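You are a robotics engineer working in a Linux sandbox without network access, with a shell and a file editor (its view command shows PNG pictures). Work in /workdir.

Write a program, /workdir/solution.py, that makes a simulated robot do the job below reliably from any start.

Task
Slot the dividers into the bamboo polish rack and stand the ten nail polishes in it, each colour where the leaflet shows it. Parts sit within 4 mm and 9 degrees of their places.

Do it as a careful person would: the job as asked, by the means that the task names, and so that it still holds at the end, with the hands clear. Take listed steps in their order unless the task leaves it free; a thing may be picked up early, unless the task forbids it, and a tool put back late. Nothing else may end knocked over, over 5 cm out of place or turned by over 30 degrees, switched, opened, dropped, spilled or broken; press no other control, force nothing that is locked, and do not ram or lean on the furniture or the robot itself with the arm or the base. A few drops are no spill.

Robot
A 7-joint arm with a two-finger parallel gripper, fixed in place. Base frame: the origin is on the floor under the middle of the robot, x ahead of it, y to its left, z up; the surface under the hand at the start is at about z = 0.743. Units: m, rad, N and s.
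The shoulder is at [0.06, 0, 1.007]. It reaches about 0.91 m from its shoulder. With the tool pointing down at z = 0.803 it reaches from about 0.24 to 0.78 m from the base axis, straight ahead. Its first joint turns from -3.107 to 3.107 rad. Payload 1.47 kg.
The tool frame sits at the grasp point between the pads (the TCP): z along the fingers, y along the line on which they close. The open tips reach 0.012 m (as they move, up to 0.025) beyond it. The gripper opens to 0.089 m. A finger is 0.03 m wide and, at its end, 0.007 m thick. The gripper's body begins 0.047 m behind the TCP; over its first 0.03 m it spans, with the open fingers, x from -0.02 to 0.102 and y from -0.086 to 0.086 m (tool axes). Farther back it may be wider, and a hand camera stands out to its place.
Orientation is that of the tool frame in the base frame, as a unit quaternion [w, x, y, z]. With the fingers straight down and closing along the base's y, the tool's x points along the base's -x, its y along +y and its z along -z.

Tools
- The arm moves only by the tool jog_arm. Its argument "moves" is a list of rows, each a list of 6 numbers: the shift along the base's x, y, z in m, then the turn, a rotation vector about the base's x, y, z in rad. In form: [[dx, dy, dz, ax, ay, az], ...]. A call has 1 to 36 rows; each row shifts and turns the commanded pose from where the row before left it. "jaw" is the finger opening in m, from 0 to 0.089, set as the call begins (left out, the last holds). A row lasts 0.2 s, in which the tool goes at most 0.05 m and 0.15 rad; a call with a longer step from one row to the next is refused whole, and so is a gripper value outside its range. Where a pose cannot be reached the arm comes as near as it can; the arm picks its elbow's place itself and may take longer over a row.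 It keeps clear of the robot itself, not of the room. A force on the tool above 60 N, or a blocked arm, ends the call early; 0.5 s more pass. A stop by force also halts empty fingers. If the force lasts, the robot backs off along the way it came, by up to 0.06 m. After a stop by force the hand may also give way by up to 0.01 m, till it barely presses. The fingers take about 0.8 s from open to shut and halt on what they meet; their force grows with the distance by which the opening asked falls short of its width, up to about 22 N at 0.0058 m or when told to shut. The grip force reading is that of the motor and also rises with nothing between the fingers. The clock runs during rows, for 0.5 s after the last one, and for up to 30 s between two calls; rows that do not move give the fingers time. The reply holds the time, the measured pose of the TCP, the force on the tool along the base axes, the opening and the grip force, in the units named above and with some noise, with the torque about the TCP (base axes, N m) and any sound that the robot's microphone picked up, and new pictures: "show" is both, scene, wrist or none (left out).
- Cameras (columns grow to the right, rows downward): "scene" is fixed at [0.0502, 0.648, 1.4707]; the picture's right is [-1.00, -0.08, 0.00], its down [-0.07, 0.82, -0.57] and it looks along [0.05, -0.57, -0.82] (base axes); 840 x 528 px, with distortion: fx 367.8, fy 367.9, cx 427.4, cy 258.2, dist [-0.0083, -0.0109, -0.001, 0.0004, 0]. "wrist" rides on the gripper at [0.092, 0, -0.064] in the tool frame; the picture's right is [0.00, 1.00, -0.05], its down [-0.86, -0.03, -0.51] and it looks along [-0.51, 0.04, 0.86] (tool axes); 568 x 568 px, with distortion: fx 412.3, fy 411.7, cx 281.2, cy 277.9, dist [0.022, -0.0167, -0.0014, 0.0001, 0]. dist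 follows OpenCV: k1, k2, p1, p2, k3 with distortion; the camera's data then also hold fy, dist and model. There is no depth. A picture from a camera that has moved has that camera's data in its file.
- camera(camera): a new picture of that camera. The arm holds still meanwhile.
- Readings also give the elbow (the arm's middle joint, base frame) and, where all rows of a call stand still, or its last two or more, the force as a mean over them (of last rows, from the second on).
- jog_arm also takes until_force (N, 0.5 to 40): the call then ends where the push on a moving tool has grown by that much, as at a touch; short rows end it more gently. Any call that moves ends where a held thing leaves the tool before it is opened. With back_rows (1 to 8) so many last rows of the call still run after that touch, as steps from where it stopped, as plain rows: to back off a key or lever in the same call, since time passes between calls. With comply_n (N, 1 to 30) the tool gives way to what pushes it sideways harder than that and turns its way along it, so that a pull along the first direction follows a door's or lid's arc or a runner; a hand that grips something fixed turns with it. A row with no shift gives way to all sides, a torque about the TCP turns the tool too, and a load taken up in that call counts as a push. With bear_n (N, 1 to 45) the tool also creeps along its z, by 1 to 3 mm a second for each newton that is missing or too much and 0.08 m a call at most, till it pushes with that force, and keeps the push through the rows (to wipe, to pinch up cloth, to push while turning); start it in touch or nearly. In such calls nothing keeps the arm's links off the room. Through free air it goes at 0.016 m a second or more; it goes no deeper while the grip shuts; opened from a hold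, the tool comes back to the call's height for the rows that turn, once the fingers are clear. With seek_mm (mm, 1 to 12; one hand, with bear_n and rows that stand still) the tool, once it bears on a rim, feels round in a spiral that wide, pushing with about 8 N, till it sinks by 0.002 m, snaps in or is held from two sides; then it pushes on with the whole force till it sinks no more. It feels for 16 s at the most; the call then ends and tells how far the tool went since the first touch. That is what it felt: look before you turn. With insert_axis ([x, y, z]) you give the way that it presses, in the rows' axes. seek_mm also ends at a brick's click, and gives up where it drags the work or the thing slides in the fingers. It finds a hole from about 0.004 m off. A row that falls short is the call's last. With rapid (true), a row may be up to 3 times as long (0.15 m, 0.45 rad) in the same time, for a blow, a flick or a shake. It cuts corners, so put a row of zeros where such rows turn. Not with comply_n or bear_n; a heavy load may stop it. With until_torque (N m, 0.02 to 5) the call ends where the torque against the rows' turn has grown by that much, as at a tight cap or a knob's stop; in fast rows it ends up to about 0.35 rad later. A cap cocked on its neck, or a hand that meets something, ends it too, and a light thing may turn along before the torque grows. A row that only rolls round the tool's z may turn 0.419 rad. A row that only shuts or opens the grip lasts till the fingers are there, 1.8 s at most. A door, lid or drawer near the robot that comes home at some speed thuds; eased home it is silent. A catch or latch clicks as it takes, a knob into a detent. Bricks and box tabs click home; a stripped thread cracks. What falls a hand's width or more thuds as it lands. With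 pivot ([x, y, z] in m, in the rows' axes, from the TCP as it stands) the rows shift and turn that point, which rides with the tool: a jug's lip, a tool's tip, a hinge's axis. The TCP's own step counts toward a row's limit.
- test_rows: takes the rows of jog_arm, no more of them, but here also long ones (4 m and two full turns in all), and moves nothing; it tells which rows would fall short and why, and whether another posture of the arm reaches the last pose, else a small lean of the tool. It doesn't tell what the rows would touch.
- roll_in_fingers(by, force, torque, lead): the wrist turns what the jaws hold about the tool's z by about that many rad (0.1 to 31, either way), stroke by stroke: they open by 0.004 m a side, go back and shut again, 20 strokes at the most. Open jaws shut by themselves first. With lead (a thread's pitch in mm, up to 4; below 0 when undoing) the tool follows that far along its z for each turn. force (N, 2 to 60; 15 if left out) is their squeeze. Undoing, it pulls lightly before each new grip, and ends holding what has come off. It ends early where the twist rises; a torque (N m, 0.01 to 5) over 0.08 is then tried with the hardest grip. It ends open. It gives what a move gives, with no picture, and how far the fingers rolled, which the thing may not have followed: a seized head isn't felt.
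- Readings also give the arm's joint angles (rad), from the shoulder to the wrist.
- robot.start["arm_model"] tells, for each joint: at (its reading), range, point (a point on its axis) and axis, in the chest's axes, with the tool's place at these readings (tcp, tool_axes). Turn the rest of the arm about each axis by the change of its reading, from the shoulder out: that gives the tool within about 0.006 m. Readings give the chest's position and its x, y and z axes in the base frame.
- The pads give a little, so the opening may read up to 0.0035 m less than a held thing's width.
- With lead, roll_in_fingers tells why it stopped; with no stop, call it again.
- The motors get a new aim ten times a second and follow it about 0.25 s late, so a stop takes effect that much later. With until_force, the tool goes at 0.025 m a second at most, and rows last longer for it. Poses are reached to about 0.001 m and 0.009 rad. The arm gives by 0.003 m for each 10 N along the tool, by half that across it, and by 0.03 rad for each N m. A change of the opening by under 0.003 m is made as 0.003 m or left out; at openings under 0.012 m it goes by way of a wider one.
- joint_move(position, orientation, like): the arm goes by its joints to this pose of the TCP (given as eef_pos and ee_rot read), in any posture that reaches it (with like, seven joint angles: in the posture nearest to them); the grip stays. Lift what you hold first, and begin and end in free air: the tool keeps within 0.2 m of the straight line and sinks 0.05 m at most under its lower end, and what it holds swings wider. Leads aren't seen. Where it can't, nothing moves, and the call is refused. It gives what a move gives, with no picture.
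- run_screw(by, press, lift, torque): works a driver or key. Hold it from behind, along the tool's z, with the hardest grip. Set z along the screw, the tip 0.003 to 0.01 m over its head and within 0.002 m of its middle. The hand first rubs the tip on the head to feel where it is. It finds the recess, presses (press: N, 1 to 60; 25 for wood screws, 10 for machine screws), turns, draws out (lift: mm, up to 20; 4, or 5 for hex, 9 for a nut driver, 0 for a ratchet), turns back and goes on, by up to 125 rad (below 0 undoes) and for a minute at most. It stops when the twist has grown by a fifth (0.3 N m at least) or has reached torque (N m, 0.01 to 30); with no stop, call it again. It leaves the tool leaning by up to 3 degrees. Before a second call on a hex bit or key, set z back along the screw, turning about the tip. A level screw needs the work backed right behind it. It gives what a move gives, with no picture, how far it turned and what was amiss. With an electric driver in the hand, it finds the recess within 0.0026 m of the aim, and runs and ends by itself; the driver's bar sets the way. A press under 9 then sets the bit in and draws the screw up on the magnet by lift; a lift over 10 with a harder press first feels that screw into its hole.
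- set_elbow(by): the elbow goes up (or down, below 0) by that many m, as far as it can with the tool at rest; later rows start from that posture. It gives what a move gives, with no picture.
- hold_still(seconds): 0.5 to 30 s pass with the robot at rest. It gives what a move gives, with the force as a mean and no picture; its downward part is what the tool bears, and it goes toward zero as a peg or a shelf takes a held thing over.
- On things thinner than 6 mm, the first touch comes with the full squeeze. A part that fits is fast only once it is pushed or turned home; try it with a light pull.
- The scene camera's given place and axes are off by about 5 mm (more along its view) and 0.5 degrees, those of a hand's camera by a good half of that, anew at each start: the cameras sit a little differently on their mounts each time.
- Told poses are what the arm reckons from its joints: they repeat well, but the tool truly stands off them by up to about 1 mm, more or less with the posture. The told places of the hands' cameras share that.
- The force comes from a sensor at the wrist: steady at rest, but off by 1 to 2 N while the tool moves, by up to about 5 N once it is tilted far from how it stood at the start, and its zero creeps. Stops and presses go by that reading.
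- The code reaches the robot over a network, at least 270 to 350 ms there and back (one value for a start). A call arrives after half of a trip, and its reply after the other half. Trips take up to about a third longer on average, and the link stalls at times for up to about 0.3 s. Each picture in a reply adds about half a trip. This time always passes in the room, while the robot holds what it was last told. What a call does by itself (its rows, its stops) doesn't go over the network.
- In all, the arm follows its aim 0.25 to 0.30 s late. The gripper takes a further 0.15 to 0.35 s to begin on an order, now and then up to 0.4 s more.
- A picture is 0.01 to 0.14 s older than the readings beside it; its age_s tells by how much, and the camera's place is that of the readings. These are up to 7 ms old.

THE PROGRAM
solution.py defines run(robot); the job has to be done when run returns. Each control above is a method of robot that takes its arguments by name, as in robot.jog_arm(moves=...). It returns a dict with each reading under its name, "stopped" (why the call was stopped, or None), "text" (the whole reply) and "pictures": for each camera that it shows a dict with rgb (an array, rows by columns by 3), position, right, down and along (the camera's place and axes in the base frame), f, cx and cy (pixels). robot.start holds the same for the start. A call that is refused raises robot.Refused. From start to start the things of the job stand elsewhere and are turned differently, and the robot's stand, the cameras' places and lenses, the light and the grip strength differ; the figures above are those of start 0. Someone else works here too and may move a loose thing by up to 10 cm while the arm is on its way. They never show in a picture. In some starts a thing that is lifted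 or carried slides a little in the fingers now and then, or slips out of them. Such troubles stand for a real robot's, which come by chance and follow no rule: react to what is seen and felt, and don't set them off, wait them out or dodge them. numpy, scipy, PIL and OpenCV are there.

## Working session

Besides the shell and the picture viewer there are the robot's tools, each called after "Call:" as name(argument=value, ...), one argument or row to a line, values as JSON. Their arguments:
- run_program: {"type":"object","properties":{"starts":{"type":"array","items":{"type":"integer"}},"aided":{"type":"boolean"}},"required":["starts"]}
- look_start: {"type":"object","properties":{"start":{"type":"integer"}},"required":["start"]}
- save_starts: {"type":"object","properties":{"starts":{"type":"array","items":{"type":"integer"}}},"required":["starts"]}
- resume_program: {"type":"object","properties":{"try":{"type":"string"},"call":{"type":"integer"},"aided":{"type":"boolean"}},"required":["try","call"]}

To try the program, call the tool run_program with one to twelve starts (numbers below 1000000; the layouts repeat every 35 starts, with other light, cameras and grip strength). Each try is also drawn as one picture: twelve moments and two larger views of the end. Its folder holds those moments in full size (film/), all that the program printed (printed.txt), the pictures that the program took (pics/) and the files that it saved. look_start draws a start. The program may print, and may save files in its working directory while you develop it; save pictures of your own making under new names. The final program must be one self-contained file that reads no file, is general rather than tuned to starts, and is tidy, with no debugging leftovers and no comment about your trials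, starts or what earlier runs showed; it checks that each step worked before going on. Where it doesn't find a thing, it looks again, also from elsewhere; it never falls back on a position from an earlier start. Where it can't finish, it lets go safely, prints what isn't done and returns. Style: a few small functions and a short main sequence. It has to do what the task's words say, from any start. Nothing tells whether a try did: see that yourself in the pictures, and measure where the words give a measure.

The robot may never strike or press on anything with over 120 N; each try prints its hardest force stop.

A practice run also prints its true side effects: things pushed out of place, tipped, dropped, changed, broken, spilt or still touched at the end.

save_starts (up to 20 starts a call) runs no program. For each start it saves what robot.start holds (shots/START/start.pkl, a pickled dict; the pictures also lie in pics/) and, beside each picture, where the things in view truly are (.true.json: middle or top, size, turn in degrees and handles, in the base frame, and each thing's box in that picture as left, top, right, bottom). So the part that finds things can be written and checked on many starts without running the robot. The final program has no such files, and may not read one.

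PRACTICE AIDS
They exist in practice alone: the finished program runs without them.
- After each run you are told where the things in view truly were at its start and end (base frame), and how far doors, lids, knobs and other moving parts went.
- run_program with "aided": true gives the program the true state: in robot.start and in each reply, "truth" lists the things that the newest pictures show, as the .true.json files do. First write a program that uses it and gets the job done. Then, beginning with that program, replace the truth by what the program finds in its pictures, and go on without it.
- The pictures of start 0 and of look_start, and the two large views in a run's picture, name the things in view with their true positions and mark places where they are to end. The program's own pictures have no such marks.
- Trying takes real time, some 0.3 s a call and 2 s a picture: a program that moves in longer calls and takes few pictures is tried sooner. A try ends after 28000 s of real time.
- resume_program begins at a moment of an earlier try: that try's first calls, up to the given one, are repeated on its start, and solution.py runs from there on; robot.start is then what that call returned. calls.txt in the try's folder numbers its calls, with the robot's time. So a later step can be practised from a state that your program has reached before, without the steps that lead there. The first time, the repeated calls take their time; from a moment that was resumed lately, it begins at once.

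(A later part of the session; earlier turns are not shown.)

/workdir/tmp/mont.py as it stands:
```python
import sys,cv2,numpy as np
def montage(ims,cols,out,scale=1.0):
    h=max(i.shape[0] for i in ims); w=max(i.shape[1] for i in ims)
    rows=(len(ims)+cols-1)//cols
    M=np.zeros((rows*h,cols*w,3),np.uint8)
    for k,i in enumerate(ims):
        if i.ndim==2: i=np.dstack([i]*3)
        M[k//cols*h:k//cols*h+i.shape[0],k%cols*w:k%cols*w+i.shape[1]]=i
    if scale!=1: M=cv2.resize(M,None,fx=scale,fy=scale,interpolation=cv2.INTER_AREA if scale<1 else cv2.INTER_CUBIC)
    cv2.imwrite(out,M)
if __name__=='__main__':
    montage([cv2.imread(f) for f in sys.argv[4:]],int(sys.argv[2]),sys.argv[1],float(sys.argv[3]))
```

```bash
cd /workdir && ls src tmp runs && cat src/a_geometry.py src/b_models.py
```

```text
runs:
002_start1
004_start0
006_start35
007_start31
007_start8
008_start0
008_start1
008_start10
008_start11
008_start12
008_start18
008_start20
008_start3
008_start32
008_start34
008_start4
008_start6
009_start0
009_start13

src:
a_geometry.py
b_models.py
c_vision.py
d_arm.py
f_plan.py
z_log.py

tmp:
a.jpg
cal_007_start31.pkl
cal_007_start8.pkl
cal_008_start0.pkl
cal_008_start1.pkl
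cal_008_start10.pkl
cal_008_start11.pkl
cal_008_start12.pkl
cal_008_start18.pkl
cal_008_start20.pkl
cal_008_start3.pkl
cal_008_start32.pkl
cal_008_start34.pkl
cal_008_start4.pkl
cal_008_start6.pkl
collect.py
exp1.py
lay.png
m.jpg
mont.py
ov.py
ov0.jpg
ov1.jpg
ov2.jpg
ov2.py
t1.py
t2.py
"""Assemble the bamboo polish rack: dividers first, then the polishes as the leaflet shows them.

Things are found by fitting their outlines to the hand camera's pictures. Poses are 4 x 4
matrices in the base frame; the pose of a part also carries the scale of the kit.
"""
import functools
import itertools

import cv2
import numpy as np
from scipy import ndimage
from scipy.optimize import linear_sum_assignment
from scipy.spatial import ConvexHull
from scipy.spatial.transform import Rotation

X, Y, Z = np.eye(3)


# ---------------------------------------------------------------- geometry

def pose(shift=(0, 0, 0), turn=(0, 0, 0), scale=1.0):
    matrix = np.eye(4)
    matrix[:3, :3] = cv2.Rodrigues(np.array(turn, float))[0] * scale
    matrix[:3, 3] = shift
    return matrix


def apply(matrix, points):
    return np.asarray(points) @ matrix[:3, :3].T + matrix[:3, 3]


def unit(vectors):
    return vectors / (np.linalg.norm(vectors, axis=-1, keepdims=True) + 1e-12)


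def rigid(matrix):
    """The same pose without its scale."""
    return matrix @ pose(scale=1 / np.linalg.norm(matrix[:3, 0]))


def nudged(matrix, shift=(0, 0, 0), turn=(0, 0, 0), scale=1.0):
    """The pose shifted along, and turned on the spot about, the base axes."""
    return pose(matrix[:3, 3] + shift, turn, scale) @ pose(-matrix[:3, 3]) @ matrix


def turn_between(start, end):
    return Rotation.from_matrix(rigid(end)[:3, :3] @ rigid(start)[:3, :3].T).as_rotvec()


def heading(vector):
    return np.arctan2(vector[1], vector[0])


def level(angle):
    return np.array([np.cos(angle), np.sin(angle), 0.0])


def wrapped(angle, period=2 * np.pi):
    return (angle + period / 2) % period - period / 2


def box(xs, ys, zs):
    return np.array(list(itertools.product(xs, ys, zs)), float)


class Shape:
    """A union of convex solids, with points along the edges that it really has."""

    def __init__(self, solids, spacing=0.002):
        self.corners = solids
        hulls = [ConvexHull(solid) for solid in solids]
        self.planes = [np.unique(hull.equations.round(7), axis=0) for hull in hulls]
        samples = np.concatenate([self.along_edges(hull, spacing) for hull in hulls])
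        points, _, one, two = samples.transpose(1, 0, 2)
        sides = [self.distance(points + 1e-4 * unit(way)) < -1e-6 for way in (one - two, two - one, one + two)]
        real = (np.sum(sides, axis=0) == 0) | (sides[2] & (sides[0] ^ sides[1]))
        self.points, self.tangents, self.one, self.two = samples[real].transpose(1, 0, 2)
        self.sharp = np.sum(self.one * self.two, axis=1) < 0.3

    @staticmethod
    def along_edges(hull, spacing):
        samples = []
        for face, neighbours in enumerate(hull.neighbors):
            for corner, other in enumerate(neighbours):
                one, two = hull.equations[[face, other], :3]
                if other > face and one @ two < 0.9999:
                    a, b = hull.points[np.delete(hull.simplices[face], corner)]
                    count = max(1, round(np.linalg.norm(b - a) / spacing))
                    samples += [(a + (b - a) * (k + 0.5) / count, unit(b - a), one, two) for k in range(count)]
        return np.array(samples)

    def distance(self, points):
        """About how far the points are outside the shape."""
        return np.min([(points @ p[:, :3].T + p[:, 3]).max(axis=-1) for p in self.planes], axis=0)

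    def hides(self, points, eye, margin=-1e-4):
        """Which points the shape, grown by the margin, hides from the eye."""
        hidden = np.zeros(len(points), bool)
        for planes in self.planes:
            near = points @ planes[:, :3].T + planes[:, 3] - margin
            slope = planes[:, :3] @ eye + planes[:, 3] - margin - near + 1e-12
            cross = -near / slope
            hidden |= np.where(slope < 0, cross, 0).max(axis=1).clip(0) < np.where(slope > 0, cross, 1).min(axis=1).clip(None, 1)
        return hidden

    def outline(self, eye):
        """The indices of the edge points that show from the eye."""
        ray = eye - self.points
        one, two = np.sum(ray * self.one, axis=1) > 0, np.sum(ray * self.two, axis=1) > 0
        index = np.flatnonzero((one ^ two) | (one & two & self.sharp))
        return index[~self.hides(self.points[index], eye)]


# ---------------------------------------------------------------- the kit at scale 1, and the hand

PITCH = 0.03665
RACK_X, RACK_Y, RACK_TOP, RACK_FLOOR = 0.099, 0.0441, 0.034, 0.005
WALL, LINER = 0.006, 0.003
GROOVE, MOUTH, MOUTH_DEPTH = 0.0038, 0.0068, 0.004
LONG, SHORT, DIVIDER_TOP, THICK = 0.0925, 0.0376, 0.036, 0.003
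CROSSINGS = PITCH * np.array([-1.5, -0.5, 0.5, 1.5])
BODY, BODY_TOP, NECK, CAP_TOP, CAP = 0.0153, 0.037, 0.043, 0.0778, 0.0145
TRAY_TOP, TRAY_SLOT = 0.015, 0.004


def comb(half, slots, across, bottom, top):
    """The teeth of a strip along x whose slots widen at the top."""
    def teeth(width, zs):
        cuts = np.r_[-half, np.add.outer(slots, [-width / 2, width / 2]).ravel(), half]
        return [box(cut, across, zs) for cut in cuts.reshape(-1, 2)]
    shoulder = top - np.sign(top - bottom) * MOUTH_DEPTH
    return [np.vstack(pair) for pair in zip(teeth(GROOVE, (bottom, shoulder)), teeth(MOUTH, [top]))]


def rack_solids():
    x, y, up = RACK_X - WALL, RACK_Y - WALL, (RACK_FLOOR, RACK_TOP)
    solids = [box((-RACK_X, RACK_X), (-RACK_Y, RACK_Y), (0, RACK_FLOOR))]
    for side in (-1, 1):
        solids += [box((-RACK_X, RACK_X), (side * y, side * RACK_Y), up), box((side * x, side * RACK_X), (-y, y), up)]
        solids += comb(x, CROSSINGS, (side * (y - LINER), side * y), *up)
        solids += [tooth[:, [1, 0, 2]] for tooth in comb(y - LINER, [0], (side * (x - LINER), side * x), *up)]
    return solids


def divider_solids(half, slots, slotted_edge):
    faces, middle = (-THICK / 2, THICK / 2), DIVIDER_TOP / 2
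    return [box((-half, half), faces, (middle, DIVIDER_TOP - slotted_edge))] + comb(half, slots, faces, middle, slotted_edge)


def octagon(half, z):
    long, short = (-half, half), (-0.75 * half, 0.75 * half)
    return np.vstack([box(long, short, [z]), box(short, long, [z])])


def circle(radius, z, count=24):
    return np.array([radius * level(2 * np.pi * k / count) + z * Z for k in range(count)])


RACK = Shape(rack_solids())
LONG_DIVIDER = Shape(divider_solids(LONG, CROSSINGS, DIVIDER_TOP))
SHORT_DIVIDER = Shape(divider_solids(SHORT, [0], 0))
BOTTLE = Shape([np.vstack([octagon(0.0117, 0), octagon(BODY, 0.0036), octagon(BODY, BODY_TOP), octagon(0.0095, NECK)]),
                np.vstack([circle(0.0079, NECK), circle(0.0066, CAP_TOP)])])
PALM = Shape([np.vstack([box((-0.02, 0.02), (-0.055, 0.055), [-0.055]), circle(0.046, -0.15, 12), circle(0.048, -0.29, 12)]),
              box((0.072, 0.113), (-0.024, 0.024), (-0.095, -0.055)), box((0.03, 0.08), (-0.01, 0.01), (-0.12, -0.085)),
              box((-0.056, -0.03), (-0.02, 0.02), (-0.135, -0.085))], 0.015)


def fingertip(gap):
    """How far the fingertips reach beyond the TCP at this opening."""
    return np.interp(gap, [0, 0.02, 0.05, 0.07, 0.089], [0.0248, 0.0247, 0.0222, 0.018, 0.0115])


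def finger_solids(gap):
    tip, half = fingertip(gap), gap / 2
    finger = [box((-0.015, 0.015), (half, half + 0.007), (tip, tip - 0.02)),
              box((-0.016, 0.016), (half, half + 0.0125), (tip - 0.019, tip - 0.045)),
              np.vstack([box((-0.018, 0.018), (half, half + 0.014), [tip - 0.044]),
                         box((-0.018, 0.018), (half, half + 0.045), [tip - 0.075])])]
    return finger + [solid * [1, -1, 1] for solid in finger]
```

```bash
cd /workdir && cat src/c_vision.py src/d_arm.py
```

```text
# ---------------------------------------------------------------- pictures and outline fitting

COLOUR_AXES = np.array([[0.40, 0.40, 0.40], [1.0, -1.0, 0.0], [0.55, 0.55, -1.1]], np.float32)


def sample(image, pixels):
    flat = np.asarray(pixels, np.float32).reshape(-1, 2)
    grid = np.resize(flat, (-(-len(flat) // 1024) or 1, 1024, 2))
    values = cv2.remap(image, grid, None, cv2.INTER_LINEAR, borderMode=cv2.BORDER_REPLICATE)
    return values.reshape(-1, *image.shape[2:])[:len(flat)].reshape(pixels.shape[:-1] + image.shape[2:])


class View:
    """A picture of the hand camera; `mount` corrects the place that is told for that camera."""

    def __init__(self, picture, tool, gap, mount):
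        self.rgb, self.tool, self.gap, self.mount = np.ascontiguousarray(picture["rgb"]), tool, gap, mount
        axes = Rotation.from_matrix(np.column_stack([picture[key] for key in ("right", "down", "along")]))
        self.told = pose(picture["position"], axes.as_rotvec())
        self.focal = np.array([picture["f"], picture.get("fy", picture["f"])])
        self.centre = np.array([picture["cx"], picture["cy"]])
        self.distortion = np.array(picture.get("dist", np.zeros(5)), float)
        self.tones = cv2.GaussianBlur(self.rgb.astype(np.float32), (0, 0), 0.7) @ COLOUR_AXES.T
        self.free = np.zeros(self.rgb.shape[:2], np.float32)
        self.free[3:-3, 3:-3] = 1
        self.cover(finger_solids(gap), tool, 14)

    @property
    def camera(self):
        return self.told @ self.mount

    def cover(self, solids, place, margin):
        """Mark the part of the picture that these solids fill."""
        for solid in solids:
            rim = cv2.convexHull(self.project(apply(place, solid)).astype(np.int32))
            cv2.fillConvexPoly(self.free, rim, 0)
            cv2.polylines(self.free, [rim], True, 0, 2 * margin)

    def project(self, points, camera=None):
        local = apply(np.linalg.inv(self.camera if camera is None else camera), points)
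        x, y = (np.clip(local[..., k] / np.maximum(local[..., 2], 1e-3), -3, 3) for k in (0, 1))
        k1, k2, p1, p2, k3 = self.distortion
        r2 = np.minimum(x * x + y * y, 1.5)
        radial = 1 + r2 * (k1 + r2 * (k2 + r2 * k3))
        bent = (x * radial + 2 * p1 * x * y + p2 * (r2 + 2 * x * x), y * radial + p1 * (r2 + 2 * y * y) + 2 * p2 * x * y)
        return np.stack(bent, axis=-1) * self.focal + self.centre

    def rays(self, pixels):
        flat = ((np.asarray(pixels, float) - self.centre) / self.focal).reshape(-1, 1, 2)
        straight = cv2.undistortPoints(flat, np.eye(3), self.distortion)[:, 0]
        return np.c_[straight, np.ones(len(straight))] @ self.camera[:3, :3].T

    def on_plane(self, pixels, z):
        rays, eye = self.rays(pixels), self.camera[:3, 3]
        return eye + rays * (z - eye[2]) / np.minimum(rays[:, 2:], -0.05)

    def shows(self, points):
        return sample(self.free, self.project(points)) > 0.99

    def outline(self, shape, place, others=()):
        """The shape's edge points that show, in its own frame, with their pixels and the normals there."""
        eye = self.camera[:3, 3]
        index = shape.outline(apply(np.linalg.inv(place), eye))
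        index = index[self.shows(apply(place, shape.points[index]))]
        for other, there in others:
            back = np.linalg.inv(there)
            index = index[~other.hides(apply(back @ place, shape.points[index]), apply(back, eye), 0.0008)]
        points = shape.points[index]
        pixels = self.project(apply(place, points))
        along = unit(self.project(apply(place, points + 1e-4 * shape.tangents[index])) - pixels)
        return points, pixels, along[:, ::-1] * [1, -1]

    def profiles(self, pixels, normals, offsets):
        """The contrast across each edge point at these offsets."""
        along = normals[:, None, ::-1] * [1, -1]
        spots = pixels[:, None] + offsets[:, None] * normals[:, None]
        ahead, behind = (sum(sample(self.tones, spots + side * normals[:, None] + k * along) for k in (-1.5, 0, 1.5)) / 3
                         for side in (0.75, -0.75))
        light = (ahead + behind)[..., 0].mean(axis=1, keepdims=True) / 2
        return np.linalg.norm(ahead - behind, axis=-1) / (light + 40)

    def nearest_edges(self, pixels, normals, reach):
        """How far along its normal each point is from the likeliest edge, and how clear that edge is."""
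        offsets = np.arange(-np.ceil(2 * reach) - 1, np.ceil(2 * reach) + 1.1, 0.5)
        contrast = self.profiles(pixels, normals, offsets)
        left, middle, right = contrast[:, :-2], contrast[:, 1:-1], contrast[:, 2:]
        clear = (middle >= left) * (middle > right) * middle ** 2 / (middle ** 2 + 0.04 ** 2)
        best = np.arange(len(pixels)), np.argmax(clear * np.exp(-0.5 * (offsets[1:-1] / reach) ** 2), axis=1)
        vertex = (left - right)[best] / (2 * (left - 2 * middle + right)[best] - 1e-9)
        return offsets[1:-1][best[1]] + 0.5 * vertex.clip(-1, 1), clear[best]


def fit(shape, views, model, spreads, reaches=(5, 3, 2, 1.5, 1), others=()):
    """The parameters, near zero by their spreads, with which the shape lies on the views' edges.

    model(parameters, view) gives the shape's pose and that of the view's camera."""
    spreads = np.array(spreads, float)
    x = np.zeros(len(spreads))
    for reach in reaches:
        rows, misses, weights = [], [], []
        for view in views:
            def seen(values):
                place, camera = model(values * spreads, view)
                return view.camera @ np.linalg.inv(camera) @ place
            points, pixels, normals = view.outline(shape, seen(x), others)
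            if len(points):
                miss, clear = view.nearest_edges(pixels, normals, reach)
                moved = [view.project(apply(seen(x + step), points)) - pixels for step in 1e-3 * np.eye(len(x))]
                rows.append(np.sum(np.array(moved) * normals, axis=2).T / 1e-3)
                misses.append(miss)
                weights.append(clear)
        if not rows:
            break
        rows, misses, weights = np.vstack(rows), np.hstack(misses), np.hstack(weights)
        step = np.zeros(len(x))
        for width in reach * np.array([2, 1, 0.6, 0.4, 0.4]):
            weighted = rows.T * weights / (1 + ((misses - rows @ step) / width) ** 2)
            step = np.linalg.solve(weighted @ rows + np.eye(len(x)), weighted @ misses - x)
        x += step
    return x * spreads


def agreement(shape, place, views, others=()):
    """The share of the shape's outline that lies on clear edges."""
    total, count = 0.0, 10
    for view in views:
        points, pixels, normals = view.outline(shape, place, others)
        if len(points):
            miss, clear = view.nearest_edges(pixels, normals, 1.5)
            total, count = total + np.sum(clear * np.exp(-0.5 * (miss / 1.2) ** 2)), count + len(points)
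    return total / count


# ---------------------------------------------------------------- the arm

SHOULDER = np.array([0.06, 0.0, 1.007])
UPPER_ARM, FOREARM, WRIST_OFFSET, TOOL_LENGTH = 0.2977, 0.3512, 0.076, 0.247
UPPER_BEND, FORE_BEND = 0.1773, 0.2225
REACH, OPEN = 0.638, 0.089
CAMERA, SIGHT = np.array([0.09, 0.0, -0.066]), unit(np.array([-0.42, 0.0, 0.907]))


class Trouble(Exception):
    """A step did not work out."""


def azimuth(point):
    return heading(point - SHOULDER)


def tool_pose(point, facing, lean=0.0):
    """The tool pointing down, its camera toward `facing`, its tip leaning that way by `lean`."""
    return pose(point, Z * facing) @ pose(turn=-Y * lean) @ pose(turn=X * np.pi)


def wrist(tool):
    """The wrist's centre as seen from the shoulder."""
    behind = tool[:3, 3] - TOOL_LENGTH * tool[:3, 2] - SHOULDER
    return behind - WRIST_OFFSET * unit(behind - tool[:3, 2] * (behind @ tool[:3, 2]))


def stretch(tool):
    return np.linalg.norm(wrist(tool))


def posture(tool):
    """Rough joint angles for this pose, with the elbow up."""
    centre, span = wrist(tool), stretch(tool)
    elbow = np.arccos(np.clip((span ** 2 - UPPER_ARM ** 2 - FOREARM ** 2) / (2 * UPPER_ARM * FOREARM), -1, 1))
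    upper = np.arccos(centre[2] / span) - np.arctan2(FOREARM * np.sin(elbow), UPPER_ARM + FOREARM * np.cos(elbow))
    forearm = pose(turn=Z * heading(centre)) @ pose(turn=Y * (upper + elbow + FORE_BEND))
    x, y, z = tool[:3, 2] @ forearm[:3, :3]
    twist = wrapped(np.arctan2(y, x), np.pi)
    bend = np.arctan2(x * np.cos(twist) + y * np.sin(twist), z)
    roll = heading(-tool[:3, 0] @ (forearm @ pose(turn=Z * twist) @ pose(turn=Y * bend))[:3, :3])
    return [heading(centre), upper - UPPER_BEND, 0.0, elbow + UPPER_BEND + FORE_BEND, twist, bend, roll]


def within_reach(tool):
    """The pose, drawn toward the robot as far as that is needed."""
    for _ in range(100):
        if stretch(tool) <= REACH:
            break
        tool = nudged(tool, -0.002 * level(heading(wrist(tool)[0])))
    return tool


def hand_points(gap):
    return np.vstack([PALM.points, finger_points(round(gap, 3))])


@functools.lru_cache
def finger_points(gap):
    return np.vstack([Shape(finger_solids(gap), 0.005).points] + finger_solids(gap))


def rows_between(start, goal, step):
    move = np.r_[goal[:3, 3] - start[:3, 3], turn_between(start, goal)]
    count = int(max(1, np.ceil(np.linalg.norm(move[:3]) / step), np.ceil(np.linalg.norm(move[3:]) / min(0.12, 10 * step))))
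    return [(move / count).tolist()] * count


class Arm:
    """The robot with its latest readings. `load` holds the points of a carried thing, in the tool frame."""

    def __init__(self, robot):
        self.robot, self.mount, self.load = robot, np.eye(4), np.zeros((0, 3))
        self.safe_height = 0.91
        self.note(robot.start)

    def note(self, reply):
        w, x, y, z = reply["ee_rot"]
        self.tool = pose(reply["eef_pos"], Rotation.from_quat([x, y, z, w]).as_rotvec())
        self.gap, self.force, self.stopped = reply["finger_gap"], np.array(reply["ft_force"]), reply["stopped"]

    def look(self):
        return View(self.robot.camera(camera="wrist")["pictures"]["wrist"], self.tool, self.gap, self.mount)

    def jaw(self, gap):
        self.note(self.robot.jog_arm(moves=[[0.0] * 6], jaw=float(gap)))

    def jog(self, *goals, step=0.03, **options):
        """Go straight from pose to pose; False if something stopped the arm."""
        rows = [row for pair in zip((self.tool,) + goals, goals) for row in rows_between(*pair, step)]
        for first in range(0, len(rows), 36):
            self.note(self.robot.jog_arm(moves=rows[first:first + 36], **options))
            if self.stopped:
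                return False
        return True

    def way_up(self, tool):
        """Poses that lead from this one up to where hand and load clear all that stands on the table."""
        rise = self.safe_height - apply(tool, np.vstack([hand_points(self.gap), self.load]))[:, 2].min()
        return [within_reach(nudged(tool, Z * up)) for up in np.linspace(0, rise, 2 + int(rise / 0.03))[1:]] if rise > 0.003 else []

    def rise(self):
        way = self.way_up(self.tool)
        return not way or self.jog(*way)

    def travel(self, goal):
        """Go up, over and down to the pose."""
        way = self.way_up(goal)[::-1] + [goal]
        x, y, z, w = Rotation.from_matrix(goal[:3, :3]).as_quat().tolist()
        if not self.rise():
            raise Trouble(f"the arm was stopped: {self.stopped}")
        try:
            self.note(self.robot.joint_move(position=way[0][:3, 3].tolist(), orientation=[w, x, y, z],
                                            like=[float(angle) for angle in posture(way[0])]))
        except self.robot.Refused as refusal:
            raise Trouble(f"the arm cannot get there: {refusal}") from refusal
        if self.stopped or (way[1:] and not self.jog(*way[1:])):
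            raise Trouble(f"the arm was stopped: {self.stopped}")

    def look_at(self, point, side=0.0, distance=0.24, lean=0.0):
        """A picture of the point, with the camera `side` rad round from the far side of it."""
        outward = np.cross(level(azimuth(point)), Z)
        for more in np.arange(0, 1.2, 0.05):
            tool = nudged(tool_pose(point, azimuth(point) + side, lean), turn=outward * more) @ pose(-CAMERA - SIGHT * distance)
            tool = ([tool] + self.way_up(tool))[-1] if stretch(tool) < REACH - 0.02 else tool
            if stretch(tool) < REACH - 0.01:
                break
        self.travel(tool)
        return self.look()
```

```bash
cd /workdir && cat src/f_plan.py tmp/exp1.py src/z_log.py dev.py
```

```text
# ---------------------------------------------------------------- choosing grips

Grip = collections.namedtuple("Grip", "tool width opening cost")


def pad_grip(point, facing, lean, depth, width, slack, cost):
    """A grip, in the part's own frame, that has this point `depth` inside the fingertips."""
    return Grip(tool_pose(point, facing, lean) @ pose(Z * (depth - fingertip(width))), width, width + slack, cost)


def cap_grips(scale, leans, depths=(0.012,), heights=(0.066,)):
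    return [pad_grip(Z * height * scale, facing, np.radians(lean), depth, CAP * scale, 0.012, 100 * (0.012 - depth) + abs(lean) / 60)
            for facing in np.radians(np.arange(0, 360, 15)) for lean in leans for depth in depths for height in heights]


def face_grips(scale, places):
    return [pad_grip(np.array([along, 0, DIVIDER_TOP - 0.006]) * scale, facing, np.radians(lean), 0.008, THICK * scale, 0.012,
                     abs(lean) / 40 + 15 * abs(along))
            for facing in (0, np.pi) for lean in range(-20, 50, 5) for along in places]


def clearances(tools, points, scene, without):
    """How near these points of the hand come to anything, for each of the tool poses."""
    spots = np.array([apply(tool, points) for tool in tools])
    gaps = spots[..., 2] - scene.table
    for shape, place in scene.obstacles(without):
        corners = apply(place, np.vstack(shape.corners))
        near = np.all((spots > corners.min(axis=0) - 0.015) & (spots < corners.max(axis=0) + 0.015), axis=-1)
        gaps[near] = np.minimum(gaps[near], shape.distance(apply(np.linalg.inv(place), spots[near])))
    return gaps.min(axis=1)


def way_out(tool):
    """The steepest way up along the pads."""
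    return unit(Z - tool[:3, 1] * tool[2, 1])


def strains(tools, opening, lift, scene, without):
    """How unwelcome each tool pose is for reach, joint ranges and room, with the way up from it."""
    costs = np.zeros(len(tools))
    for k, tool in enumerate(tools):
        span, roll = max(stretch(tool), stretch(nudged(tool, Z * lift))), abs(posture(tool)[6])
        costs[k] = np.inf if span > REACH or roll > 2.85 else 25 * max(0, span - 0.61) + 0.15 * roll ** 2
    fair = np.flatnonzero(np.isfinite(costs))
    if len(fair):
        gaps = np.min([clearances([nudged(tools[k], way_out(tools[k]) * up) for k in fair], hand_points(opening), scene, without)
                       for up in (0, 0.02, 0.05)], axis=0)
        costs[fair] += 3 * (1 - gaps / 0.008).clip(0) ** 2 + 20 * (gaps < 0.001)
    return costs


def choose_grip(scene, thing, grips, goals, lift):
    """The grip and the goal pose that are easiest together."""
    opening = grips[0].opening
    costs = strains([rigid(thing.pose) @ grip.tool for grip in grips], opening, lift, scene, thing) + [grip.cost for grip in grips]
    best = np.argsort(costs)[:60]
    totals = np.array([costs[best] + strains([rigid(goal) @ grips[k].tool for k in best], opening, 0.045, scene, thing) for goal in goals])
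    goal, k = np.unravel_index(np.argmin(totals), totals.shape)
    if not np.isfinite(totals[goal, k]):
        raise Trouble(f"the {thing.name} is out of reach")
    return grips[best[k]], goal, totals[goal, k]


class Thing:
    def __init__(s,name,shape,p): s.name,s.shape,s.pose,s.seat=name,shape,p,None
class Scene:
    def obstacles(s,without=None):
        return [(RACK,s.rack)]+[(t.shape,t.pose if t.seat is None else s.rack@t.seat) for t in s.things if t is not without]
def true_pose(t,s):
    c=np.array(t['centre'],float); c[2]-=t['size'][2]/2
    return pose(c,Z*np.radians(t['yaw']),s)
def refit(shape,P,views,sp,reaches,others=()):
    m=lambda y,v:(nudged(P,y[:3],Z*y[3]),v.camera)
    y=fit(shape,views,m,sp,reaches,others); P=m(y,views[0])[0]
    trace('  fit',y*1000,agreement(shape,P,views[-1:],others)); return P
def run(robot):
    arm=Arm(robot); T=robot.start['truth']; sc=Scene()
    R0=true_pose(T[0],T[0]['size'][0]/0.198); c=R0[:3,3]+Z*0.03; a=azimuth(c)
    vs=[arm.look_at(c+level(a+o)*r,h,d,l) for o,r,h,d,l in ((1.57,.13,0,.38,.5),(-1.57,.13,0,.38,.5),(0,.1,0,.34,.7),(0,0,2.2,.27,0),(0,0,1.2,.2,0),(0,0,0,.22,-.1),(0,0,-1.2,.2,0),(0,0,-2.2,.27,0))]
    def model(x,v): return nudged(R0,x[:3],Z*x[3],1+x[4]), v.camera@pose(x[5:8],x[8:11])
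    x=fit(RACK,vs,model,[.01]*3+[.05,.03]+[.003]*3+[.005]*3,(8,8,6,4,3,2,1.5,1,1))
    sc.rack=model(x,vs[0])[0]; arm.mount[:]=pose(x[5:8],x[8:11]); trace(x*1000)
    s=np.linalg.norm(sc.rack[:3,0]); sc.table=sc.rack[2,3]; arm.safe_height=sc.table+0.14
    import pickle; pickle.dump((arm.mount,sc.rack),open('cal.pkl','wb'))
    sc.things=[Thing(t['name'],LONG_DIVIDER if 'long' in t['name'] else SHORT_DIVIDER if 'short' in t['name'] else BOTTLE,true_pose(t,s)) for t in T[1:16]]
    seats=[pose(Z*RACK_FLOOR)]+[pose((x,0,RACK_FLOOR),Z*np.pi/2) for x in CROSSINGS]+[pose((PITCH*i,PITCH*j,RACK_FLOOR)) for j in(.5,-.5) for i in range(-2,3)]
    for n,(th,seat) in enumerate(zip(sc.things,seats)):
        def tr(tag):
            t=robot.last['truth'][n+1]; r=robot.last['truth'][0]
            trace('  ',tag,len(robot.log),'in hand',apply(np.linalg.inv(arm.tool),t['centre'])*1000,'yaw',round(np.degrees(wrapped(np.radians(t['yaw'])-heading(arm.tool[:3,1]),np.pi/2)),1),'tilt',t['tilt'],'gap',arm.gap*1000,'F',arm.force,'rack',r['centre'],r['yaw'])
        bottle=th.shape is BOTTLE
        grips=cap_grips(s,range(-10,50,10)) if bottle else face_grips(s,PITCH*np.arange(-2,3) if n==0 else [0])
        syms=[seat@pose(turn=Z*a) for a in np.arange(0,6.2,np.pi/2 if bottle else np.pi)]
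        short=0.017 if 1<=n<=4 else 0
        th.pose=true_pose(robot.last['truth'][n+1],s)
        t0=_time.time()
        g,k,cost=choose_grip(sc,th,grips,[sc.rack@pose(Z*short)@q for q in syms],0.08 if bottle else 0.03)
        trace(th.name,'cost',cost,'time',_time.time()-t0,'lean',np.degrees(np.arccos(-g.tool[2,2])))
        arm.jaw(0.06); views=[]
        for up in (0.1,0.035):
            goal=nudged(rigid(th.pose)@g.tool,Z*up)
            arm.jog(goal) if views else arm.travel(within_reach(goal))
            views.append(arm.look())
            P=true_pose(robot.last['truth'][n+1],s)
            if np.linalg.norm((P-th.pose)[:2,3])>0.006:
                trace('MOVED',up,(P-th.pose)[:3,3]*1000); th.pose=P; arm.travel(within_reach(nudged(rigid(P)@g.tool,Z*0.04))); views=[arm.look()]
            th.pose=refit(th.shape,th.pose,views,[.003,.003,.0005,.05],(4,3,2,1.5,1),sc.obstacles(th))
        arm.jog(nudged(rigid(th.pose)@g.tool,Z*0.033),jaw=g.opening)
        arm.jog(rigid(th.pose)@g.tool,step=0.005,until_force=5); tr('down')
        arm.jaw(0); tr('shut'); held=np.linalg.inv(arm.tool)@th.pose; arm.look()
        trace('  expect',apply(held,[0,0,(CAP_TOP if bottle else DIVIDER_TOP)/2])*1000)
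        held=np.linalg.inv(g.tool)@pose(scale=s)
        arm.load=apply(held,np.vstack(th.shape.corners))
        arm.jog(nudged(arm.tool,Z*0.02),step=0.005); tr('lift')
        entry=(0.036 if n else 0.029)*s
        tgt=lambda up,dx=0: nudged(sc.rack@syms[k]@pose(X*dx)@np.linalg.inv(held),Z*up)
        for up in (0.12,entry+0.005):
            arm.travel(within_reach(tgt(up))) if up>0.1 else arm.jog(tgt(up))
            v=arm.look(); tr('over'); v.cover(th.shape.corners,arm.tool@held,5)
            P=true_pose(robot.last['truth'][0],s)
            if np.linalg.norm((P-sc.rack)[:2,3])>0.006: trace('RACK MOVED'); sc.rack=P
            sc.rack=refit(RACK,sc.rack,[v],[.003,.003,.001,.03],(5,3,2,1.5,1),sc.obstacles(th)[1:])
        for dx in (0,.0007,-.0007,.0014,-.0014):
            arm.jog(tgt(entry+0.003,dx),step=0.005)
            arm.jog(tgt(short if short else -0.002,dx),step=0.003,until_force=4)
            h=(arm.tool@held)[2,3]-(sc.rack@seat)[2,3]; tr('in %.1f'%(h*1000))
            if h<short+0.005: break
            arm.look()
        arm.look(); arm.jaw(g.opening); arm.load=np.zeros((0,3)); th.seat=seat
        arm.rise(); arm.look()
        t=robot.last['truth'][n+1]; trace('  final',apply(np.linalg.inv(true_pose(robot.last['truth'][0],s)@seat),t['centre'])*1000,t['tilt'])


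import json as _json, time as _time
np.set_printoptions(suppress=True, linewidth=200, precision=2)


class Logged:
    def __init__(self, robot):
        self._r, self.start, self.Refused, self.log, self.last = robot, robot.start, robot.Refused, [], robot.start

    def __getattr__(self, name):
        def call(**k):
            r = getattr(self._r, name)(**k)
            self.last = {**self.last, **r}
            self.log.append(dict(call=name, args={a: b for a, b in k.items() if a != 'moves'}, rows=len(k.get('moves', [])), pic=bool(r['pictures']),
                                 **{a: b for a, b in r.items() if a not in ('pictures', 'text')}))
            extra = [a for a in r if a not in self.start and a not in ('taken', "joints allow a turn about the tool's z of") and 'mean' not in a]
            if r['stopped'] or extra: trace('   !', len(self.log), name, r['stopped'], {a: r[a] for a in extra})
            return r
        return call


_trace = []


def trace(*a):
    _trace.append(' '.join(str(round(x, 3)) if isinstance(x, float) else str(x) for x in a))


_run = run


def run(robot):
    global LOG
    LOG = Logged(robot)
    try:
        _run(LOG)
    finally:
        _json.dump(dict(start=robot.start.get('truth'), log=LOG.log), open('calls.json', 'w'))
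        open('trace.txt', 'w').write('\n'.join(_trace) + '\n')
import glob,json,cv2,sys,numpy as np,time,pickle,os
sys.path.insert(0,'/workdir/tmp')
from mont import montage
np.set_printoptions(suppress=True,linewidth=200,precision=3)
for _f in sorted(glob.glob('/workdir/src/[a-y]_*.py')): exec(compile(open(_f).read(),_f,'exec'),globals())
DIRS=sorted(glob.glob('/workdir/runs/00[789]_*'))
DIRS=[d for d in DIRS if os.path.exists(d+'/log.json')]
def load(d,cal=True):
    L=json.load(open(d+'/log.json')); f=sorted(glob.glob(d+'/pics/*wrist.png'))[1:]
    mount=np.eye(4); V=[]; rack=None
    if cal and os.path.exists(d.replace('runs/','tmp/cal_')+'.pkl'): mount,rack=pickle.load(open(d.replace('runs/','tmp/cal_')+'.pkl','rb'))
    for p,l in zip(f,L['log']):
        pic=json.load(open(p[:-3]+'json')); pic['rgb']=cv2.imread(p)[:,:,::-1]
        q=l['rot']; v=View(pic,pose(l['pos'],Rotation.from_quat(q[1:]+q[:1]).as_rotvec()),l['gap'],mount); v.tag=l['tag']; v.q=l['q']; V.append(v)
    return V,L['start'],mount,rack
def true_pose(t,s):
    c=np.array(t['centre'],float); c[2]-=t['size'][2]/2
    return pose(c,Z*np.radians(t['yaw']),s)
def draw(v,items,zoom=3,crop=True,pad=25,others=(),size=None):
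    px=[v.outline(s,p,others)[1] for s,p in items]; al=np.vstack(px)
    lo,hi=np.array([0,0]),np.array(v.rgb.shape[1::-1])
    if crop and len(al):
        c=(al.min(0)+al.max(0))/2; h=(al.max(0)-al.min(0))/2+pad
        if size: h[:]=h.max()
        lo=np.maximum(c-h,0).astype(int); hi=np.minimum(c+h,hi).astype(int)
    if size: zoom=size/(hi-lo).max()
    im=cv2.resize(v.rgb[lo[1]:hi[1],lo[0]:hi[0],::-1],None,fx=zoom,fy=zoom,interpolation=cv2.INTER_CUBIC)
    for p in al: cv2.circle(im,tuple(np.round(((p-lo+.5)*zoom-.5)*16).astype(int).tolist()),14,(255,255,0),-1,cv2.LINE_AA,4)
    return im
if os.path.exists('/workdir/tmp/m.jpg'): os.remove('/workdir/tmp/m.jpg')
```

```bash
cd /workdir && sed -i 's/^import functools$/import collections\nimport functools/' src/a_geometry.py && sed -i 's/heading(wrist(tool)\[0\])/heading(wrist(tool))/' src/d_arm.py && cat src/[a-d]_*.py src/f_plan.py tmp/exp1.py src/z_log.py > solution.py; python3 -c "import solution; print('ok')"
```

```text
ok
```

Call:
run_program(
  starts=[0,13],
  aided=true,
)

```text
start 0: the program ran to its end; ended at 610 s after 403 calls; force stops 0; side effects: none; picture: runs/010_start0/film.png
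truly, at the start (base frame, m): bamboo polish rack middle [0.52, 0.317, 0.759], turned -103.0 degrees; long divider middle [0.709, 0.193, 0.764], turned 137.0 degrees; short divider middle [0.332, 0.559, 0.764], turned 142.0 degrees; short divider middle [0.362, 0.597, 0.764], turned 142.0 degrees; short divider middle [0.415, 0.493, 0.764], turned 142.0 degrees; short divider middle [0.445, 0.531, 0.764], turned 142.0 degrees; purple nail polish middle [0.682, 0.1, 0.795], turned -47.0 degrees; black nail polish middle [0.537, 0.065, 0.781], turned -158.0 degrees; pink nail polish middle [0.738, 0.0, 0.781], turned -88.0 degrees; blue nail polish middle [0.617, 0.192, 0.795], turned -173.0 degrees; teal nail polish middle [0.305, 0.379, 0.795], turned 3.0 degrees; red nail polish middle [0.221, 0.483, 0.795], turned -47.0 degrees; green nail polish middle [0.741, 0.257, 0.781], turned -101.0 degrees; orange nail polish middle [0.268, 0.51, 0.795], turned -177.0 degrees; yellow nail polish middle [0.263, 0.431, 0.795], turned 118.0 degrees; white nail polish middle [0.356, 0.436, 0.795], turned 4.0 degrees
truly, at the end (base frame, m): bamboo polish rack middle [0.519, 0.318, 0.759], turned -103.0 degrees; long divider middle [0.52, 0.318, 0.77], turned -104.0 degrees; short divider middle [0.532, 0.37, 0.77], turned -13.0 degrees; short divider middle [0.524, 0.335, 0.77], turned -13.0 degrees; short divider middle [0.516, 0.301, 0.77], turned -13.0 degrees; short divider middle [0.507, 0.266, 0.77], turned -13.0 degrees; purple nail polish middle [0.554, 0.384, 0.79], turned -14.0 degrees; black nail polish middle [0.545, 0.348, 0.79], turned -105.0 degrees; pink nail polish middle [0.536, 0.313, 0.79], turned -14.0 degrees; blue nail polish middle [0.529, 0.28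, 0.79], turned -102.0 degrees; teal nail polish middle [0.52, 0.245, 0.79], turned -14.0 degrees; red nail polish middle [0.519, 0.391, 0.79], turned -103.0 degrees; green nail polish middle [0.512, 0.358, 0.79], turned -102.0 degrees; orange nail polish middle [0.502, 0.322, 0.79], turned 167.0 degrees; yellow nail polish middle [0.494, 0.288, 0.79], turned 167.0 degrees; white nail polish middle [0.485, 0.253, 0.79], turned -103.0 degrees

start 13: the program ran to its end; ended at 510 s after 364 calls; force stops 0; side effects: none; picture: runs/010_start13/film.png
truly, at the start (base frame, m): bamboo polish rack middle [0.467, 0.273, 0.749], turned -97.0 degrees; long divider middle [0.69, 0.17, 0.754], turned 131.0 degrees; short divider middle [0.311, 0.512, 0.754], turned 128.0 degrees; short divider middle [0.348, 0.541, 0.754], turned -51.0 degrees; short divider middle [0.374, 0.433, 0.754], turned 128.0 degrees; short divider middle [0.411, 0.461, 0.754], turned 128.0 degrees; purple nail polish middle [0.291, 0.347, 0.783], turned -162.0 degrees; black nail polish middle [0.553, 0.028, 0.769], turned 142.0 degrees; pink nail polish middle [0.577, -0.069, 0.769], turned -127.0 degrees; blue nail polish middle [0.594, 0.213, 0.783], turned 145.0 degrees; teal nail polish middle [0.24, 0.417, 0.783], turned 121.0 degrees; red nail polish middle [0.328, 0.422, 0.783], turned -96.0 degrees; green nail polish middle [0.608, 0.108, 0.783], turned 48.0 degrees; orange nail polish middle [0.713, -0.042, 0.769], turned -61.0 degrees; yellow nail polish middle [0.289, 0.475, 0.783], turned 39.0 degrees; white nail polish middle [0.195, 0.451, 0.783], turned -24.0 degrees
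truly, at the end (base frame, m): bamboo polish rack middle [0.465, 0.271, 0.749], turned -97.0 degrees; long divider middle [0.466, 0.271, 0.759], turned -97.0 degrees; short divider middle [0.472, 0.322, 0.759], turned -7.0 degrees; short divider middle [0.468, 0.288, 0.759], turned 173.0 degrees; short divider middle [0.464, 0.254, 0.759], turned 173.0 degrees; short divider middle [0.459, 0.221, 0.759], turned -7.0 degrees; purple nail polish middle [0.491, 0.337, 0.779], turned 173.0 degrees; black nail polish middle [0.487, 0.304, 0.779], turned 172.0 degrees; pink nail polish middle [0.482, 0.269, 0.779], turned -97.0 degrees; blue nail polish middle [0.478, 0.236, 0.779], turned 173.0 degrees; teal nail polish middle [0.474, 0.201, 0.779], turned 83.0 degrees; red nail polish middle [0.459, 0.342, 0.779], turned -97.0 degrees; green nail polish middle [0.453, 0.307, 0.779], turned 84.0 degrees; orange nail polish middle [0.449, 0.273, 0.779], turned -97.0 degrees; yellow nail polish middle [0.443, 0.24, 0.779], turned -7.0 degrees; white nail polish middle [0.44, 0.206, 0.779], turned -97.0 degrees
```

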